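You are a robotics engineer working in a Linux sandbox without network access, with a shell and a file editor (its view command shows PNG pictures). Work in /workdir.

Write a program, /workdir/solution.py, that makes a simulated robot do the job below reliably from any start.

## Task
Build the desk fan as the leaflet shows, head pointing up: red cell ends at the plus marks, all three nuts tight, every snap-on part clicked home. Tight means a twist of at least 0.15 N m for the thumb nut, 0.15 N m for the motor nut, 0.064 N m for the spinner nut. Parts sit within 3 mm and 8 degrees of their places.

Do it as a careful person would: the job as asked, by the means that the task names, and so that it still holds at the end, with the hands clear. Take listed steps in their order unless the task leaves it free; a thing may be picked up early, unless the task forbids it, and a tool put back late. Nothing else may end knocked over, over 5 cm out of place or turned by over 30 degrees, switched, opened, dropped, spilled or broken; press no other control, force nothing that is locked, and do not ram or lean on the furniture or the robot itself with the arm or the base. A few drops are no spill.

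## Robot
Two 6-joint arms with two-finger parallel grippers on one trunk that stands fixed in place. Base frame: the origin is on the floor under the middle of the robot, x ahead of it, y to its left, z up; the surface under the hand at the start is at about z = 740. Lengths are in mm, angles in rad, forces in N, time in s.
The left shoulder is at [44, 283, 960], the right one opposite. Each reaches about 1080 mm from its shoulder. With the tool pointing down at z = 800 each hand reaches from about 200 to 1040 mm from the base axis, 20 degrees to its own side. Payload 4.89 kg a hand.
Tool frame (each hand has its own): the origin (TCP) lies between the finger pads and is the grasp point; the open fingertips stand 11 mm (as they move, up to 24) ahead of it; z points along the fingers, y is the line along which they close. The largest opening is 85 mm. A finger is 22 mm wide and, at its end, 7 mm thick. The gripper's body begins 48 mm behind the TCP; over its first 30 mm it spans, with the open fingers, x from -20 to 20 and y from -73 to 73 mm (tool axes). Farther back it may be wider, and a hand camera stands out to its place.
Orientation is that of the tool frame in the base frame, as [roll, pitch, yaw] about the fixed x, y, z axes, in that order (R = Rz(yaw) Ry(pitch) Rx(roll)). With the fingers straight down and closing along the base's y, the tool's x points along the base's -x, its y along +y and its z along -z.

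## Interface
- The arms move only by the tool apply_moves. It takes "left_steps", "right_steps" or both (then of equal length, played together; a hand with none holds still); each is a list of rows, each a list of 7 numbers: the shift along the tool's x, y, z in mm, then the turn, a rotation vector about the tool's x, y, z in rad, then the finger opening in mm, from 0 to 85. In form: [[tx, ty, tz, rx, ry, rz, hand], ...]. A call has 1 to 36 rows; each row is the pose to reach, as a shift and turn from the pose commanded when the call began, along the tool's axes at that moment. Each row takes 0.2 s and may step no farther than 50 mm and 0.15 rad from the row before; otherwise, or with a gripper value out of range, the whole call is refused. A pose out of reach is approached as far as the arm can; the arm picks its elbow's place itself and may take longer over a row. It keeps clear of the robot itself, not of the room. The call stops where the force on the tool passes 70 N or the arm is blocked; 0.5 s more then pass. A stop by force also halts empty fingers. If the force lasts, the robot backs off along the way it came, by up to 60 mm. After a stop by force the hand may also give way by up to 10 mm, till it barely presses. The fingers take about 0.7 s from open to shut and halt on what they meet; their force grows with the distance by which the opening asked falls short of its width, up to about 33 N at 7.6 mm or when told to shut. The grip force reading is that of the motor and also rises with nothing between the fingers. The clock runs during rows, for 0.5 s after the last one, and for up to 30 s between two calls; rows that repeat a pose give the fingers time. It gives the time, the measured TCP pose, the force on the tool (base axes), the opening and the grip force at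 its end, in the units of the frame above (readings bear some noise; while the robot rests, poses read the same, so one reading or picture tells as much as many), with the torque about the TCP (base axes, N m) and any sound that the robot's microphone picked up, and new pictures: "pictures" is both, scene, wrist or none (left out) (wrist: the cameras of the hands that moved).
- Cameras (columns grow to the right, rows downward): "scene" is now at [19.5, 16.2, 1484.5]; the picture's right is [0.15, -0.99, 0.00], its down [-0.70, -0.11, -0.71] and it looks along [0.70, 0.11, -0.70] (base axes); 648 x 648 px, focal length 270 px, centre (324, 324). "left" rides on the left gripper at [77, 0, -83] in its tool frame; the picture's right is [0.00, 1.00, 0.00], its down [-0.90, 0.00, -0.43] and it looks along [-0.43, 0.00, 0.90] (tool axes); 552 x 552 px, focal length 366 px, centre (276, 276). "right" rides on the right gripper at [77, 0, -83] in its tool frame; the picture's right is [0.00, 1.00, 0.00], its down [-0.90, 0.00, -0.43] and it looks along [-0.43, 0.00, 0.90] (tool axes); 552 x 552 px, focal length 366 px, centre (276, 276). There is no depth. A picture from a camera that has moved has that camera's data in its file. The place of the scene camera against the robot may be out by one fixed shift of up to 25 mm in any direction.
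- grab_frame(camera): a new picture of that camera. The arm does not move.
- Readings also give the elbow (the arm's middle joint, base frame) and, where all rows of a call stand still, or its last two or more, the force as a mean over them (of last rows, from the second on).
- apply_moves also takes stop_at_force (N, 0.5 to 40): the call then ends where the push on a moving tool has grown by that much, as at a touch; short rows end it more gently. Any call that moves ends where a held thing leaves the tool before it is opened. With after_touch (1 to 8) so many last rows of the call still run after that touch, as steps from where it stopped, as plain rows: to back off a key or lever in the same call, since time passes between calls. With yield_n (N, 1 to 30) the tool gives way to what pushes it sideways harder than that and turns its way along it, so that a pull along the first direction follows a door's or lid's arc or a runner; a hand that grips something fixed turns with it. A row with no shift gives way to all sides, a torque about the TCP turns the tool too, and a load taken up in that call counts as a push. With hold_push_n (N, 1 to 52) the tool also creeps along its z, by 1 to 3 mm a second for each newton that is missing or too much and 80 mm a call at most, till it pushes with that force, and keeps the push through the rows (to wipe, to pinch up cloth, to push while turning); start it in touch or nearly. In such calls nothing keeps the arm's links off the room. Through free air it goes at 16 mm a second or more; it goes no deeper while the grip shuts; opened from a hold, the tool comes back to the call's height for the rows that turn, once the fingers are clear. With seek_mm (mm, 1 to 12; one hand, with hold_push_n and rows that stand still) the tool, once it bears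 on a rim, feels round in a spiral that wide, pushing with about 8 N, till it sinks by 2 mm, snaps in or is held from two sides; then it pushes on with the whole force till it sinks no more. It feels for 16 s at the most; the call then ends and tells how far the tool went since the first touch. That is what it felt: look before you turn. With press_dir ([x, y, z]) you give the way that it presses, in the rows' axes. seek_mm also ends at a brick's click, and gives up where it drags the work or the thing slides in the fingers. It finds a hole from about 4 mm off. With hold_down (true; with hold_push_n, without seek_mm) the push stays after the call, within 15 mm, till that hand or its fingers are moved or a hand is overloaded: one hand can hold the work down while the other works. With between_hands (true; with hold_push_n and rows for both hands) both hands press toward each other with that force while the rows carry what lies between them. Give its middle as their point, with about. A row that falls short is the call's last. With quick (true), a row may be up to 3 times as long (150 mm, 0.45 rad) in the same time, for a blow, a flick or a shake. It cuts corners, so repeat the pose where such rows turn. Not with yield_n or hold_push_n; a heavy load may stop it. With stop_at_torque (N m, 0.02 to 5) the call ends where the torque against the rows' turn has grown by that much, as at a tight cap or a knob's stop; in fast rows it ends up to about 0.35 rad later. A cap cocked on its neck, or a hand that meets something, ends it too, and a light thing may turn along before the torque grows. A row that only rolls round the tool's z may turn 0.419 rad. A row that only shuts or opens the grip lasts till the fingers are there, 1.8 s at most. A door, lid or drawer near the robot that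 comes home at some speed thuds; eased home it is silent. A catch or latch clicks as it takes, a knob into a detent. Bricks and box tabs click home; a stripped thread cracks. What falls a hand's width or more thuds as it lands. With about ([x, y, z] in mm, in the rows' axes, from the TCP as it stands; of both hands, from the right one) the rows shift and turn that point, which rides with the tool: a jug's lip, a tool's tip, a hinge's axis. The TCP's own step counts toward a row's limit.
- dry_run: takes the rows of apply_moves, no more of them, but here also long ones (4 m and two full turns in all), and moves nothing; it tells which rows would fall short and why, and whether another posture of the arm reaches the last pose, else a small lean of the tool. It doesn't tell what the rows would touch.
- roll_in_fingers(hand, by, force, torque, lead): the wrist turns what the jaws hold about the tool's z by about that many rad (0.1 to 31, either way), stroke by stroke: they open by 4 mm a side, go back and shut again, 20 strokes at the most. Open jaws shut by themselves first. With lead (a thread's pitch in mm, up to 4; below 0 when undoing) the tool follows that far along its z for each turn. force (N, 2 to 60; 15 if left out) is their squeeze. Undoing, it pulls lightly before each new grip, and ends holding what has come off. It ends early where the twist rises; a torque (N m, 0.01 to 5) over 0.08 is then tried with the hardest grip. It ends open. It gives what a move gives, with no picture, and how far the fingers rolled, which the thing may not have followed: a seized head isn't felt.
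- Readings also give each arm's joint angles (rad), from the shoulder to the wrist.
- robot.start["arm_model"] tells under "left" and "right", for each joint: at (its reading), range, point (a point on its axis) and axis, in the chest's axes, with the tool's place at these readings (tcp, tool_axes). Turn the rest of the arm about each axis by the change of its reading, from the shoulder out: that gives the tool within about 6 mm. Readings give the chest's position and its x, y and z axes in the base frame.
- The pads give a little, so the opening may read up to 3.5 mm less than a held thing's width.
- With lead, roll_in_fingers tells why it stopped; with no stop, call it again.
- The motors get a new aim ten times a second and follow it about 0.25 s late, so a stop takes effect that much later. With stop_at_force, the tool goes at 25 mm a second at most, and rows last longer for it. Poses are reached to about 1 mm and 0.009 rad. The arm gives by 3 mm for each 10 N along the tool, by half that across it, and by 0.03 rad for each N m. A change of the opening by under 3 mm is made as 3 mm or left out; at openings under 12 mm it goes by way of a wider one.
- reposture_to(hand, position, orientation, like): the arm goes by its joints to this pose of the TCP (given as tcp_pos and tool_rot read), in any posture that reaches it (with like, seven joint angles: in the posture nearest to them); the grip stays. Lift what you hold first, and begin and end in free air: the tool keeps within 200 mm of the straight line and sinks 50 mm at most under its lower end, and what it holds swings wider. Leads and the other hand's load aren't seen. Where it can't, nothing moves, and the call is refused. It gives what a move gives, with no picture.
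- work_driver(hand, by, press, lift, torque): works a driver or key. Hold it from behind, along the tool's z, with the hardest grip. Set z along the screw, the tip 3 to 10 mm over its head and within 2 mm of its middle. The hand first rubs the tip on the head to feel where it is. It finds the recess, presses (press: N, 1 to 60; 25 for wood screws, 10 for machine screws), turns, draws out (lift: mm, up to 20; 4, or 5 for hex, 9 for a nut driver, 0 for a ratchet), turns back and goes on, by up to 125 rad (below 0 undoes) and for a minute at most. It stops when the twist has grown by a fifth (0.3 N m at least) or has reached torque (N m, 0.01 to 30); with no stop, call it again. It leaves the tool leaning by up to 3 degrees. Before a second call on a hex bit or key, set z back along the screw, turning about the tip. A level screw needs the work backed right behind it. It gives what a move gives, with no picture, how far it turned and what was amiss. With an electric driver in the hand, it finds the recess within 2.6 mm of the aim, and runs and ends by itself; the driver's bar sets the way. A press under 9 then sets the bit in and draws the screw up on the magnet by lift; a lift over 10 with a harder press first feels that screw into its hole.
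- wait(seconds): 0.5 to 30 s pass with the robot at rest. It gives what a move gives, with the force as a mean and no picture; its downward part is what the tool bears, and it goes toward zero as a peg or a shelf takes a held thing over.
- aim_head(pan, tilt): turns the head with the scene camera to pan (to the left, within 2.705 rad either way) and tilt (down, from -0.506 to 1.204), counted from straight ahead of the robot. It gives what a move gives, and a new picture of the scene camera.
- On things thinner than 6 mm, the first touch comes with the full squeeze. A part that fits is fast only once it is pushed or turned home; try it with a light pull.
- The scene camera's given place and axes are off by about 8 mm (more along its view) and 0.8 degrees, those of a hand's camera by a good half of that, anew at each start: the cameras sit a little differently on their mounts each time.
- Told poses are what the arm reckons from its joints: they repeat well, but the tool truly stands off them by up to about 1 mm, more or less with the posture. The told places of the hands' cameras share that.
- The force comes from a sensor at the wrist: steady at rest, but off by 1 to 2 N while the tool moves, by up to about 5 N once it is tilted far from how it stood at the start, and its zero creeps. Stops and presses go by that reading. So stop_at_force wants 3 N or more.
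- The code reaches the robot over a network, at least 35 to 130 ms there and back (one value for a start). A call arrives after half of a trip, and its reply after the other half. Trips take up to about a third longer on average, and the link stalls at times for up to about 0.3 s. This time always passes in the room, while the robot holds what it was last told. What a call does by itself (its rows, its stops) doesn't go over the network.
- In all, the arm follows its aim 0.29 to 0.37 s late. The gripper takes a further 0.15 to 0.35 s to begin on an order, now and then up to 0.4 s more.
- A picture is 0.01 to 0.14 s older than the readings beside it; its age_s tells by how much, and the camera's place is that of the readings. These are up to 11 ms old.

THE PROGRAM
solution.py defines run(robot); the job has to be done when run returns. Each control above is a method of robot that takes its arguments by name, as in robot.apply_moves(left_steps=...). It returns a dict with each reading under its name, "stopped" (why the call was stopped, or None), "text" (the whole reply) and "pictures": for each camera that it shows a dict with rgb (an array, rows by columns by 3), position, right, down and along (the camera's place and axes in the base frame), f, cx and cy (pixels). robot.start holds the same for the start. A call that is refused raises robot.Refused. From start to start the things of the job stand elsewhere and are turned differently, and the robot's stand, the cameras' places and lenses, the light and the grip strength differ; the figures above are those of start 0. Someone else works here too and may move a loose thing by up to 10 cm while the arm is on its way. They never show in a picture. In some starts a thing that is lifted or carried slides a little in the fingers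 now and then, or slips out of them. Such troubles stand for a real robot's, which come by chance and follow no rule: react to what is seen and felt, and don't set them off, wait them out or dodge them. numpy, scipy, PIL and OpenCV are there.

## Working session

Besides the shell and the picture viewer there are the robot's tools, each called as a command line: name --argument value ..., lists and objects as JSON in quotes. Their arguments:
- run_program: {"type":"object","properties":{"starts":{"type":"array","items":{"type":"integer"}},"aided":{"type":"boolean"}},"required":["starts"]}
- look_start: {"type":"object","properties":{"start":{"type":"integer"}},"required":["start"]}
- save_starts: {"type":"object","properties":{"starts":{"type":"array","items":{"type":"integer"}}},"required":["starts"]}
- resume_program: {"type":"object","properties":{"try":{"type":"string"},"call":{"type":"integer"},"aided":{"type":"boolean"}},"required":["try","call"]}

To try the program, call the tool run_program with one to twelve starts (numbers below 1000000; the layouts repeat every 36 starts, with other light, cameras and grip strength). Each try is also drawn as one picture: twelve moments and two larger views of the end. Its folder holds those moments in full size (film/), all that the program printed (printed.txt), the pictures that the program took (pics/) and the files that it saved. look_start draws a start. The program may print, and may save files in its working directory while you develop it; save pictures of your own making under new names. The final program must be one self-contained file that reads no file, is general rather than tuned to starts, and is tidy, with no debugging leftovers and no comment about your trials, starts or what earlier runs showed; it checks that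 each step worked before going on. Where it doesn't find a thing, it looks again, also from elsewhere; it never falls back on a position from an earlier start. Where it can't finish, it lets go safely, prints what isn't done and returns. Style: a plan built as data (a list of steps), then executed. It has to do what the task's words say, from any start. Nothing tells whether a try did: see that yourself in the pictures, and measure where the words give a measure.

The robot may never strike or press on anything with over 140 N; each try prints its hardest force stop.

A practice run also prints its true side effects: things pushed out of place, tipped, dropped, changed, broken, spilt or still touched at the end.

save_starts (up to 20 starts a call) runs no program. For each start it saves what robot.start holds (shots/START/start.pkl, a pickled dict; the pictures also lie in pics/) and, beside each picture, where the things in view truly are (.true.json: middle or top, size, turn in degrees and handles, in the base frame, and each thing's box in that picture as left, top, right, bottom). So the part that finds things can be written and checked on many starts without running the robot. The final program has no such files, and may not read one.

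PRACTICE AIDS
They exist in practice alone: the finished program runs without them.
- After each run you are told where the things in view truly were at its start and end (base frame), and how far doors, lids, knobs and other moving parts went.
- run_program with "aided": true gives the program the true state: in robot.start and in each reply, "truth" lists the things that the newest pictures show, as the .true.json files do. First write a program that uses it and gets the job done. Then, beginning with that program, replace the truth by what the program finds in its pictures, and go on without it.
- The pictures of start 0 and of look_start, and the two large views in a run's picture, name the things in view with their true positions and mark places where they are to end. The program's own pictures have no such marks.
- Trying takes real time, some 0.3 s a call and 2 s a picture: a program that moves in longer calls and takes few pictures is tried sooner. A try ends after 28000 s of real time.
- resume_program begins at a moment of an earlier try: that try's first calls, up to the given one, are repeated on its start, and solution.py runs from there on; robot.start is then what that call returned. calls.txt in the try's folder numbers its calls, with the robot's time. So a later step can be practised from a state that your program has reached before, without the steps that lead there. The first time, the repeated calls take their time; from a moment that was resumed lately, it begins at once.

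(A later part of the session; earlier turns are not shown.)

```bash
cd /workdir; wc -l solution.py src/*.py; sed -n 25,45p runs/022_start125/log.txt | cut -c1-190; echo ......; sed -n 205,340p runs/022_start125/log.txt | cut -c1-190
```

```text
  2578 solution.py
   292 src/a_geom.py
   230 src/b_shapes.py
   294 src/c_fit.py
   232 src/d_arm.py
   181 src/e_kinds.py
   206 src/f_find.py
   159 src/f_hunt.py
   284 src/g_room.py
   665 src/h_job.py
    74 src/i_plan.py
  5195 total
  [110] stock ballast(628.2,193.2,739.8 y0.0 t0.0) [ 0.58 -0.4  -1.27] r[-0. -0. -0.] s0.75/345 0.72
  [110] stock motor(907.9,79.8,738.9 y46.2 t0.0) [ 0.26 -0.68 -0.02] r[ 0.  -0.   0.6] s0.69/373 0.60
  [110] stock cell(612.8,563.8,740.1 y-47.6 t0.0) [-0.38 -0.4   0.15] r[ 0.   0.  -0.1] s0.80/218 0.57
  [110] stock hub plug(961.1,-50.0,740.0 y-0.0 t0.0) [-0.15 -0.74  0.84] r[-0.  0. -0.] s0.82/453 0.82
  [110] stock push pin(746.0,648.0,740.0 y0.0 t0.0) [-0.2  -0.04 -0.44] r[-0. -0.  0.] s0.88/154 0.84
  [110] missing []
  [115] stock cell holder(714.1,488.6,740.1 y-77.2 t0.1) [ 0.94  0.08 -0.92] r[ 0.1 -0.  -0.1] s0.79/366 0.78
  [115] stock cell(625.0,401.7,740.0 y-29.7 t0.0) [ 0.34 -0.22  0.05] r[-0. -0. -0.] s0.76/153 0.58
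  [115] stock push pin(692.3,437.2,748.6 y-0.0 t0.0) [-4.42  5.59 -0.42] r[ 0. -0. -0.] s0.30/98 0.30
  [115] missing []
>> Trouble: the push pin is no longer as it was.
== right camera trued up @115 t=237 cpu=71 mem=517 13:23
  [126] camera right motor guard(704.8,-95.6,740.5 y-85.7 t0.1) [ 4.71  4.12 -1.51] r[ 0.2  1.  -0.1] s0.18/1442 [ 1.58 -0.96 -8.76] [ 4.83 -9.96  8.64] was [-0.06 -1.14 -9.12] [ 4.56 -0.47 
  [130] stock motor guard(704.8,-95.6,740.5 y-85.7 t0.1) [-0.89 -1.35 -0.19] r[ 0.   0.  -1.6] s0.14/586 0.07
  [130] missing []
>> right camera trued up: the motor guard is no longer as it was.
== right camera trued up @131 t=272 cpu=75 mem=517 13:24
  [141] camera right base(759.4,125.7,740.1 y-97.2 t0.0) [ 1.31 -1.54 -0.17] r[-0.1  0.  -0.1] s0.89/2477 [ 0.02 -0.67 -8.16] [ 6.08 -1.79  6.09] was [-0.06 -1.14 -9.12] [ 4.56 -0.47  4.75]
== left camera trued up @141 t=288 cpu=77 mem=517 13:24
  [152] camera left base(760.7,124.2,739.9 y-97.3 t0.0) [-1.09  1.27  0.27] r[0.  0.1 0.3] s0.90/2437 [1.97 6.55 8.23] [-14.17  -0.4    1.87] was [2.19 6.47 8.11] [-14.26  -0.     5.83]
== ballast @152 t=312 cpu=79 mem=517 13:25
......
  [468] twists [0.0, 0.07, 0.1, 0.13, 0.16, 0.13, 0.16, 0.18, 0.17, 0.19, 0.25, 0.21, 0.19, 0.25, 0.27] zero 0.00 sank [0.1, 0.1, 0.1, 0.1, 0.1, 0.1, 0.1, 0.1, 0.2, 0.2, 0.2, 0.2, 0.2, 0.2]
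  [478] twists [0.0, 0.33] zero 0.03 sank [0.0]
  [479] leave thumb nut(760.6,126.6,790.0 y45.0 t0.1) (np.float64(1.776406199458747), 40.6) (np.float64(1.5129287074414586), 40.6) F[-0.7  1.3  2.7] T[-0.18 -0.03  0.21]
  [487] fan base(758.1,126.6,740.5 y-97.1 t0.0) [ 1.28  0.43 -0.04] r[-0.  -0.  -0.5] s0.57/1261 spun [ 1.07 -0.1  -0.13] r[-0.  -0.  -2.3] s0.71/1265 [1.04 1.38]
  [487] check thumb nut (0.5,0.0,-0.1 y6.7 t0.6) 0.75 312 0.73 TRUE[ 0.5 -0.7  0.3] z798 t0
  [487] steady thumb nut [ 0.41  0.22 -0.01] r[ 0.  0. -0.] s0.75/311
== motor guard @487 t=1047 cpu=129 mem=517 13:44
  [487] steady yoke [-0.1   0.09 -0.1 ] r[ 0. -0. -0.] s0.81/529
  [487] take left motor guard(750.4,-38.8,739.9 y95.3 t0.2) cost 2.2 taking 0.9 lean 0 w 39.6
  [491] stock spinner nut(649.7,-140.1,740.0 y-0.0 t0.0) [-1.39  1.03 -0.12] r[ 0.  0. -0.] s0.59/35 0.59
  [491] stock motor nut(870.5,3.0,741.0 y0.0 t0.0) [-0.92  1.92 -0.71] r[-0.  0. -0.] s0.91/164 0.87
  [491] stock motor guard(750.4,-38.8,739.9 y95.3 t0.2) [-2.37 -3.5  -0.3 ] r[-0.   0.   0.8] s0.27/607 0.20
  [491] missing ['motor guard']
  [491] made out motor guard(747.2,-50.2,741.8 y99.2 t3.4) 0.59 True TRUE[-0.2  0.5  1.2] z772 t6
>> motor guard: the motor guard is no longer as it was.
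  [499] fan base(759.1,126.5,740.4 y-99.4 t0.0) [ 1.18 -1.31 -0.08] r[ 0.  -0.  -0.3] s0.75/1594 spun [ 1.19 -1.32 -0.13] r[-0.  -0.  -0.3] s0.75/1594 [1.46 1.47]
  [499] take right motor guard(747.2,-50.2,741.8 y99.2 t3.4) cost 2.3 taking 1.0 lean 0 w 39.6
  [503] stock spinner nut(648.3,-139.1,739.9 y-0.0 t0.0) [ 0.65 -0.8  -0.5 ] r[0. 0. 0.] s0.82/147 0.82
  [503] stock motor nut(869.6,4.9,740.3 y-0.0 t0.1) [ 1.52 -1.93 -0.45] r[-0.  0.  0.] s0.94/197 0.88
  [503] stock motor guard(747.2,-50.2,741.8 y99.2 t3.4) [ 0.89 -1.59  0.2 ] r[-2.7  0.3 -2. ] s0.93/571 0.65
  [508] gripped 39.60 off [-0.22  0.    0.66] open 0.97 F[0.  0.3 0.3] T[-0.03  0.02  0.02]
  [509] grip motor guard [ 0.01 -0.28 -0.14] r[ 0.4 -0.  -0.2] s0.86/115 TRUE[-0.4  0.8 -0.9] t6/6 y-0
  [512] load motor guard [-0.19 -0.21 -0.21] r[-0.   0.1  0. ] s0.06/107 | wide [ 0.08 -1.15  2.67] r[-0.  -0.1 -0. ] s0.07/107 TRUE[-7.6  0.6  3.2] t34/0 y-7
>> Trouble: the motor guard met something on its way down.
  [515] load motor guard [-0.09  0.24  0.03] r[-0. -0. -0.] s0.12/107 | wide [-0.75 -0.01  5.12] r[-0.  -0.  -0.2] s0.14/109 TRUE[-7.9  0.7  3. ] t39/7 y-8
>> Trouble: the motor guard met something on its way down.
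  [518] load motor guard [0.   0.2  0.19] r[-0. -0. -0.] s0.01/108 | wide [-0.13  0.49  2.47] r[-0.  -0.1 -0. ] s0.05/108 TRUE[-8.5  0.7  2.1] t37/6 y-8
  [520] load motor guard [-0.01  0.01  0.01] r[0. 0. 0.] s0.00/108 | wide [-0.47  0.91  5.16] r[-0. -0.  0.] s0.01/106 TRUE[-8.2  0.6  2.5] t35/5 y-9
  [521] leave motor guard(870.2,-143.1,752.6 y104.2 t6.1) (1.3628400609011508, 50.6) (1.3651291861816823, 50.6) F[-0.4  0.6  1.9] T[0.14 0.   0.05]
  [523] set down motor guard(870.2,-143.1,752.6 y104.2 t6.1)
  [523] take right motor guard(870.2,-143.1,752.6 y104.2 t6.1) cost 2.3 taking 1.0 lean 0 w 39.6
  [527] stock domed guard(800.2,-311.3,739.5 y-1.4 t0.1) [-0.43  0.05  0.  ] r[0.  0.  0.1] s0.97/176 0.91
  [527] stock motor nut(871.1,3.0,739.9 y-0.0 t0.1) [ 0.09  0.25 -0.06] r[-0.1 -0.   0. ] s0.95/158 0.92
  [527] stock hub plug(961.0,-50.8,740.9 y-0.0 t0.0) [ 0.36 -0.07 -0.77] r[-0.  0. -0.] s0.94/251 0.94
  [527] stock motor guard(870.2,-143.1,752.6 y104.2 t6.1) [ 1.06 -3.31 -2.12] r[ 0.3  0.1 -0.3] s0.22/609 0.16
  [527] missing ['motor guard']
  [527] made out motor guard(872.7,-147.8,739.3 y91.2 t0.1) 0.95 False TRUE[-0.8  0.8  0.7] z769 t0
  [532] gripped 40.00 off [ 0.57 -0.   -0.63] open 0.98 F[ 0.3 -0.5  0.4] T[ 0.07  0.04 -0.01]
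  [533] grip motor guard [-0.14 -0.49  0.29] r[0.3 0.1 0.1] s0.88/116 TRUE[-0.5  1.2 -0.8] t0/0 y-0
  [536] load motor guard [-0.65  0.04 -0.16] r[-0.1 -0.1 -0.1] s0.73/113 | wide [-0.65  0.04 -0.16] r[-0.1 -0.1 -0.1] s0.73/113 TRUE[ 0.5  1.3 -0.6] t0/0 y-0
  [538] load motor guard [-0.71 -0.15 -0.29] r[0.  0.  0.4] s0.72/113 | wide [-0.73 -0.15 -0.24] r[-0.1  0.1  0.1] s0.90/113 TRUE[ 0.3  1.  -0.2] t0/0 y-0
>> The motor guard has shifted in the fingers.
  [539] leave motor guard(870.2,-139.6,739.6 y14.2 t0.0) (1.2878828469966774, 51.0) (1.2878828469966774, 51.0) F[ 0.5 -0.2  0.7] T[0.08 0.09 0.02]
  [541] set down motor guard(870.2,-139.6,739.6 y14.2 t0.0)
  [547] made out motor guard(869.9,-139.6,739.4 y14.1 t0.0) 1.06 False TRUE[-1.   1.6  0.6] z769 t0
== motor guard @548 t=1211 cpu=160 mem=517 13:48
  [554] fan base(760.3,125.2,740.3 y-99.7 t0.0) [0.31 4.72 0.02] r[-0. -0. -0.] s0.26/1590 spun [2.5  7.54 0.04] r[-0.   0.  -3.1] s0.32/1589 [0.53 0.58]
  [560] fan base(760.3,125.2,740.3 y-99.7 t0.0) [ 2.38  9.38 -0.08] r[-0.  -0.   1.3] s0.80/1648 spun [ 2.4   9.4  -0.17] r[-0.  -0.   1.4] s0.81/1648 [1.57 1.61]
  [566] fan base(762.7,134.6,740.2 y-98.4 t0.0) [-0.03  0.15 -0.14] r[-0.  -0.   0.1] s0.74/1594 spun [-0.02  0.17 -0.23] r[-0.  -0.   0.1] s0.75/1594 [1.46 1.48]
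  [566] steady yoke [-0.    0.14 -0.12] r[-0. -0. -0.] s0.84/519
  [566] take right motor guard(870.0,-139.6,739.4 y14.1 t0.0) cost 3.1 taking 1.8 lean 10 w 39.6
  [570] stock domed guard(799.8,-311.3,739.5 y-1.3 t0.1) [-0.29  0.32  0.21] r[ 0.   0.  -0.1] s0.97/159 0.91
  [570] stock motor nut(871.2,3.2,739.8 y-0.0 t0.1) [-0.31  0.29  0.02] r[-0. -0.  0.] s0.96/146 0.88
  [570] stock hub plug(961.3,-50.8,740.1 y-0.0 t0.1) [-0.18  0.17 -0.04] r[-0.  0. -0.] s0.93/256 0.93
  [570] stock motor guard(870.0,-139.6,739.4 y14.1 t0.0) [-0.16  0.18 -0.06] r[ 0.  0. -0.] s0.91/608 0.61
  [575] gripped 38.80 off [ 0.79  0.   -0.4 ] open 0.95 F[-0.3  0.6  1.2] T[-0.07  0.02 -0.03]
  [576] grip motor guard [-0.55 -0.5   0.02] r[ 0.  -0.3 -0.2] s0.82/108 TRUE[ 1.   1.2 -0.5] t0/0 y-0
  [579] load motor guard [0.69 0.04 0.42] r[0.  0.1 0.1] s0.75/106 | wide [0.82 0.09 0.22] r[ 0.  -0.2  0. ] s0.91/107 TRUE[0.2 0.7 0.1] t0/0 y0
  [581] load motor guard [ 0.69 -0.02  0.12] r[-0.   0.1  0.1] s0.76/105 | wide [ 0.81 -0.02 -0.06] r[ 0.1 -0.1  0. ] s0.91/106 TRUE[-0.1  0.7  0.1] t0/0 y0
>> The motor guard has shifted in the fingers.
  [581] seat base(762.6,134.7,740.1 y-98.2 t0.0) [ 0.25 -0.22  0.2 ] r[-0.  -0.  -0.2] s0.81/59
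  [583] touch [ 0.31  0.13 -0.4 ] F[-0.6 -0.1  0.3] T[ 0.08  0.01 -0.03]
  [583] leave motor guard(762.8,135.4,815.1 y83.0 t0.1) (1.4966520595890622, 49.8) (1.508025093822518, 49.8) F[-0.6 -0.1  0.3] T[ 0.08  0.01 -0.03]
  [591] fan base(762.6,134.7,740.1 y-98.2 t0.0) [ 0.03 -0.1   0.12] r[ 0.  -0.  -0.1] s0.84/230 spun [ 0.03 -0.11  0.17] r[ 0. -0. -0.] s0.84/230 [1.7  1.69]
  [591] check motor guard (0.3,-0.1,-0.6 y0.2 t0.1) 0.87 875 0.58 TRUE[-0.8  1.5  1. ] z845 t0
  [591] steady motor guard [ 0.14  0.29 -0.5 ] r[-0.  -0.   0.2] s0.88/876
== first pivot cap @591 t=1292 cpu=169 mem=517 13:50
  [591] take left pivot cap(889.2,186.5,740.3 y143.7 t0.0) cost 3.6 taking 2.3 lean 10 w 15.5
  [596] stock pivot cap(889.2,186.5,740.3 y143.7 t0.0) [-1.47  0.97 -0.36] r[ 0.  -0.  -0.2] s0.93/134 0.93
  [602] gripped 16.00 off [-0.25 -0.    0.13] open 1.39 F[0.1 2.2 1. ] T[-0.3   0.01  0.03]
  [603] grip pivot cap [-0.01 -0.09 -0.36] r[-0.   0.1 -0.2] s0.71/35 TRUE[-0.5  0.4 -0.7] t0/0 y-0
  [606] load pivot cap [ 0.42 -0.11  0.1 ] r[ 0.  -0.2 -0.1] s0.91/35 | wide [ 0.42 -0.1   0.1 ] r[ 0.  -0.2 -0.1] s0.91/35 TRUE[ 0.2 -0.4 -0.2] t1/0 y-1
  [608] load pivot cap [ 0.35 -0.11 -0.  ] r[-0.  -0.2  0. ] s0.92/35 | wide [ 0.36 -0.11 -0.01] r[-0.  -0.2 -0. ] s0.92/35 TRUE[-0.1 -0.3 -0.9] t1/0 y-1
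  [609] leave pivot cap(680.1,-39.6,740.4 y-125.9 t0.3) (1.2878909236901377, 27.0) (1.2878909236901377, 27.0) F[0.6 1.8 1.6] T[-0.27  0.08 -0.05]
  [611] set down pivot cap(680.1,-39.6,740.4 y-125.9 t0.3)
  [611] steady yoke [-0.01 -0.02  0.06] r[ 0. -0.  0.] s0.88/194
  [611] take right pivot cap(680.1,-39.6,740.0 y-125.9 t0.0) cost 3.9 taking 0.9 lean 0 w 41.2
  [616] stock pivot cap(680.1,-39.6,740.0 y-125.9 t0.0) [ 1.02 -1.17 -0.5 ] r[ 0.  -0.  -0.6] s0.90/134 0.90
  [621] gripped 41.20 off [-0.28  0.    0.93] open 0.95 F[0.3 0.2 1.4] T[-0.01  0.1   0.02]
  [622] grip pivot cap [ 0.01 -0.37 -0.33] r[ 0.  -0.2 -0.2] s0.68/47 TRUE[ 0.2  0.8 -1. ] t0/0 y-0
  [625] load pivot cap [ 0.06 -0.02  0.78] r[-0.  -0.1  0.3] s0.79/47 | wide [-0.02 -0.03  0.9 ] r[-0.  -0.1  0.3] s0.78/47 TRUE[ 0.1  0.6 -0.1] t0/0 y-0
  [627] load pivot cap [0.04 0.17 0.43] r[ 0.  -0.2 -0. ] s0.87/47 | wide [-0.01  0.19  0.5 ] r[ 0.  -0.2 -0. ] s0.87/47 TRUE[-0.6  1.6 -1.1] t0/0 y-1
  [627] seat base(762.7,134.6,740.2 y-98.3 t0.0) [0.25 0.02 0.02] r[ 0.  -0.  -0.1] s0.76/199
  [629] touch [-0.24  0.29  0.44] F[0.9 0.8 1.5] T[-0.01  0.14  0.01]
  [629] leave pivot cap(751.7,50.3,856.6 y-97.2 t0.2) (np.float64(2.998912149606972), 52.2) (np.float64(2.9946196594653864), 52.2) F[0.9 0.8 1.5] T[-0.01  0.14  0.01]
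  [637] fan base(762.9,134.6,740.2 y-98.4 t0.0) [-0.32 -0.46  0.02] r[-0.   0.   0.1] s0.84/987 spun [-0.32 -0.47  0.03] r[-0.   0.   0.1] s0.84/986 [1.7  1.69]
  [637] check pivot cap (-0.4,-0.3,1.2 y-0.4 t0.9) 0.89 171 0.89 TRUE[-0.5  1.2  0.6] z866 t0
  [637] steady pivot cap [-0.29  0.28  0.05] r[ 0.  -0.  -0.5] s0.90/170
== second pivot cap @637 t=1400 cpu=176 mem=517 13:53
>> second pivot cap: no hand can take the pivot cap.
  [638] take left pivot cap(966.1,114.6,739.7 y150.5 t0.0) cost 5.0 taking 3.7 lean 18 w 41.2
  [643] stock pivot cap(966.1,114.6,739.7 y150.5 t0.0) [-2.35  1.24  0.84] r[-0.   0.   0.3] s0.92/137 0.92
  [643] stock motor(908.2,79.1,738.9 y46.8 t0.1) [-1.4   0.85  1.83] r[-0.   0.  -0.3] s0.92/252 0.84
  [648] gripped 41.20 off [-0.15  0.    0.59] open 2.95 F[0.9 2.5 1.1] T[-0.33  0.16 -0.13]
  [649] grip pivot cap [-0.51 -0.22  0.  ] r[-0.  -0.1  1. ] s0.48/51 TRUE[-0.8 -0.2 -1.1] t0/1 y1
  [651] ! heard: thud | stopped in row 5 (left hand): the held thing left the tool; the commanded pose is now the measured one
>> Trouble: the pivot cap slipped out of the fingers.
  [659] stock motor nut(870.9,3.5,739.8 y-0.0 t0.1) [-0.6   0.46 -0.48] r[ 0. -0.  0.] s0.99/235 0.96
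  [659] stock motor(906.8,79.9,740.7 y46.5 t0.0) [ 0.18 -0.02 -0.51] r[ 0.  -0.   0.1] s0.89/369 0.81
  [659] finds 0.66(1010.5,83.3,757.6 y1.5 t163.0) 0.62(1015.9,83.1,742.2 y-178.0 t24.3) 0.60(1006.2,83.0,753.4 y1.3 t121.9) 0.60(1007.5,88.4,762.7 y0.9 t146.4)
  [665] made out pivot cap(1012.4,82.9,756.9 y1.4 t178.7) 0.77 True TRUE[ 0.5 -0.9 -1. ] z748 t180
  [666] take left pivot cap(1012.4,82.9,756.9 y1.4 t178.7) cost 12.0 taking 10.7 lean 142 w 9.517433714816834
  [670] stock pivot cap(1012.4,82.9,756.9 y1.4 t178.7) [ 0.23 -0.08 -0.24] r[-0.1 -0.2 -0. ] s0.94/158 0.80
  [675] gripped 9.20 off [ 0.66  0.   -0.46] open 2.92 F[1.9 3.2 2.5] T[-0.19  0.27 -0.3 ]
  [676] grip pivot cap [ 0.5  -0.61  0.14] r[-0.1  0.1  0.9] s0.51/49 TRUE[-0.9 -0.3 -0. ] t180/178 y-0
  [679] load pivot cap [-0.09  0.03 -0.14] r[0.  0.1 0.2] s0.79/44 | wide [-0.09  0.03 -0.14] r[0.  0.1 0.2] s0.79/44 TRUE[-0.  -0.1 -0.7] t179/179 y-1
  [681] load pivot cap [ 0.12 -0.16  0.49] r[0.  0.1 0.5] s0.89/46 | wide [-0.08 -0.79 -0.27] r[-0.   0.1  0.6] s0.90/44 TRUE[ 0.6 -0.9  0.1] t179/179 y-1
  [682] leave pivot cap(709.4,-50.5,756.1 y47.7 t178.7) (1.2879321968624822, 20.2) (1.2879321968624822, 20.2) F[2.  1.9 2.6] T[-0.2   0.29 -0.25]
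  [684] set down pivot cap(709.4,-50.5,756.1 y47.7 t178.7)
  [690] made out pivot cap(709.2,-50.7,756.2 y46.6 t179.3) 0.80 True TRUE[-0.2 -0.2 -0.2] z748 t180
  [691] take right pivot cap(709.2,-50.7,756.2 y46.6 t179.3) cost 23.6 taking 22.3 lean 135 w 15.5
  [696] stock pivot cap(709.2,-50.7,756.2 y46.6 t179.3) [ 0.9  -1.33  0.1 ] r[ 0.9 -0.2 -0.4] s0.95/162 0.81
  [701] gripped 16.00 off [-0.57 -0.   -0.46] open 0.95 F[ 0.2 -0.6  1.1] T[0.03 0.21 0.03]
  [702] grip pivot cap [ 0.62 -0.01 -0.07] r[-0.  -0.1 -0. ] s0.86/29 TRUE[0.8 0.  1.1] t180/180 y-0
  [705] load pivot cap [ 0.02 -0.52  1.08] r[ 0.   0.  -0.1] s1.00/28 | wide [ 0.25 -0.6   0.86] r[-0.   0.   0.1] s1.00/28 TRUE[0.5 0.4 1. ] t90/90 y-0
  [707] load pivot cap [ 0.03 -0.37  1.05] r[ 0. -0. -0.] s1.00/28 | wide [ 0.24 -0.37  0.85] r[ 0. -0. -0.] s1.00/28 TRUE[0.3 0.5 0.6] t90/90 y0
  [708] leave pivot cap(762.3,-129.6,760.7 y91.5 t89.9) (1.2878920150683237, 27.0) (1.2878920150683237, 27.0) F[-0.2 -0.4  1. ] T[ 0.07 -0.02  0.03]
  [710] set down pivot cap(762.3,-129.6,760.7 y91.5 t89.9)
  [716] made out pivot cap(762.5,-129.6,760.4 y92.1 t90.3) 0.68 True TRUE[-0.5  1.3  0.7] z761 t90
  [717] take right pivot cap(762.5,-129.6,760.4 y92.1 t90.3) cost 9.1 taking 7.8 lean 63 w 15.5
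  [721] stock pivot cap(762.5,-129.6,760.4 y92.1 t90.3) [-0.4  -0.48  0.24] r[ 0. -0.  3.] s0.72/142 0.61
  [726] gripped 16.40 off [-0.21 -0.   -0.29] open 2.02 F[0.3 0.6 0.4] T[-0.09  0.05  0.05]
  [727] grip pivot cap [ 0.51  0.18 -0.15] r[ 0.  -0.1  0.4] s0.85/36 TRUE[0.7 0.6 0.2] t90/90 y-2
  [730] load pivot cap [-0.02 -0.29  0.41] r[-0.1  0.   0.1] s0.71/36 | wide [ 0.95 -0.27  0.69] r[-0.   0.  -0.1] s0.87/36 TRUE[ 1.1  0.3 -0.1] t14/14 y-0
  [733] load pivot cap [ 0.22 -0.24  0.83] r[-0.1  0.  -0.3] s0.85/36 | wide [ 0.53 -0.23  0.48] r[-0.1 -0.1 -0.3] s0.90/36 TRUE[-0.3  0.  -0.1] t14/14 y-0
  [734] leave pivot cap(697.8,-50.7,745.3 y91.6 t14.4) (1.2879679240444908, 27.4) (1.2879679240444908, 27.4) F[ 0.1 -0.5  1.1] T[0.06 0.   0.01]
  [736] set down pivot cap(697.8,-50.7,745.3 y91.6 t14.4)
  [742] made out pivot cap(702.2,-50.9,739.5 y92.0 t0.2) 0.80 False TRUE[-1.1  0.8  0.6] z748 t0
== second pivot cap @743 t=1653 cpu=209 mem=517 13:58
  [750] fan base(762.6,134.2,740.2 y-98.3 t0.0) [-1.08  1.24 -0.18] r[-0.   0.   0.3] s0.91/1233 spun [-1.08  1.24 -0.2 ] r[0.  0.  0.3] s0.91/1233 [1.83 1.82]
  [750] steady yoke [0.01 0.51 0.09] r[-0.  -0.   0.1] s0.82/121
  [750] take left pivot cap(702.1,-50.8,739.5 y92.0 t0.0) cost 4.4 taking 1.2 lean 0 w 41.2
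  [754] stock pivot cap(702.1,-50.8,739.5 y92.0 t0.0) [-0.98  1.26  0.7 ] r[-0.  -0.   0.3] s0.94/129 0.94
  [760] gripped 41.20 off [-0.94  0.   -0.57] open 1.19 F[0.3 1.3 1.4] T[-0.2   0.03  0.01]
  [761] grip pivot cap [-0.18  0.18  0.34] r[0. 0. 0.] s0.68/46 TRUE[ 0.7  0.  -0.2] t0/0 y-0
  [764] load pivot cap [ 0.1  -0.17  0.01] r[-0.  -0.   0.1] s0.79/46 | wide [-0.16 -0.52  0.4 ] r[ 0. -0. -0.] s0.81/46 TRUE[ 0.1 -0.6 -0.4] t0/0 y0
```

```bash
cd /workdir; cat src/i_plan.py
```

```text
# --------------------------------------------------------------------------- the plan

@dataclass(eq=False)
class Step:
    name: str
    skill: object
    arguments: tuple = ()


def fitting(name, skill, *seat, **more):
    return Step(name, skill, (Seat(*seat, **more),))


CAP_SEATS = tuple(Seat(CAP, YOKE, upright(side * 86, 0, 74), 9, 1.5) for side in SIDES)
PIN_SEATS = tuple(Seat(PIN, DOMED_GUARD, upright(0, side * 83.15, -3.6), 11.5, 2.5, give=3.2) for side in SIDES)

FOOT = [
    fitting("ballast", Job.lay, BALLAST, BASE, upright(0, 42, 6), 8),
    fitting("first cell", Job.lay, CELL, BASE, upright(37, 0, 6, math.pi / 2), 7, 2.5),
    fitting("second cell", Job.lay, CELL, BASE, upright(-37, 0, 6, math.pi / 2), 7, 2.5),
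    fitting("speed board", Job.snap, BOARD, BASE, upright(0, -43, 12.2), 5, 1),
    fitting("deck", Job.snap, DECK, BASE, upright(0, 0, 25.6), 17.5, 2.8),
    fitting("speed knob", Job.snap, KNOB, BOARD, upright(0, 0, 21.8), 9, 1.3),
]
HEAD = [
    fitting("yoke", Job.lay, YOKE, DECK, upright(0, 0, 16.2), 23),
    fitting("thumb nut", Job.screw, THUMB_NUT, DECK, upright(0, 0, 23.6), 16, 8.5, twist=0.15),
    fitting("motor guard", Job.lay, MOTOR_GUARD, YOKE, upright(0, 0, 33.5), 11),
    Step("first pivot cap", Job.lay, CAP_SEATS[:1]),
    Step("second pivot cap", Job.lay, CAP_SEATS[1:]),
    Step("pivot caps pushed home", Job.press_home, CAP_SEATS),
    fitting("motor", Job.lay, MOTOR, MOTOR_GUARD, upright(0, 0, 3.5), 21),
    fitting("motor nut", Job.screw, MOTOR_NUT, MOTOR_GUARD, upright(0, 0, 18.5), 8, 4.5, twist=0.15),
    fitting("rotor", Job.lay, ROTOR, MOTOR_GUARD, upright(0, 0, 37.7), 34),
    fitting("spinner nut", Job.screw, SPINNER_NUT, MOTOR_GUARD, upright(0, 0, 60.1), 11.2, 6.7, twist=0.064),
    fitting("domed guard", Job.lay, DOMED_GUARD, MOTOR_GUARD, upright(0, 0, 54.5), 4),
    Step("first push pin", Job.lay, PIN_SEATS[:1]),
    Step("second push pin", Job.lay, PIN_SEATS[1:]),
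    Step("push pins pushed home", Job.press_home, PIN_SEATS),
    fitting("hub plug", Job.snap, PLUG, DOMED_GUARD, upright(0, 0, 29), 8.3, 4),
]
PLAN = [
    Step("parts found", Job.find_parts),
    *(Step(f"{hand} camera trued up", Job.true_up, (hand,)) for hand in HANDS[::-1]),
    *FOOT,
    Step("far parts fetched", Job.make_way, tuple(dict.fromkeys(seat for step in HEAD for seat in step.arguments))),
    *HEAD,
    Step("pivot caps still home", Job.mend, CAP_SEATS),
]
TRIES = 7


def run(robot):
    cv2.setNumThreads(1)
    robot = Logged(robot)  # DEV
    job, left, failures = Job(robot), list(PLAN), Counter()
    left = restore(job) or left  # DEV
    while left and failures[left[0]] < TRIES:
        step = left[0]
        checkpoint(job, step)  # DEV
        try:
            step.skill(job, *step.arguments)
            left.pop(0)
        except Exception as trouble:
            print(f"{step.name}: {trouble}.")
            failures[step] += 1
            with reporting():
                job.recover()
    for arm in job.arms:
        with reporting():
            job.eyes.park(arm)
    print("Not done: " + ", ".join(step.name for step in left) + "." if left else "The fan is built.")
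```

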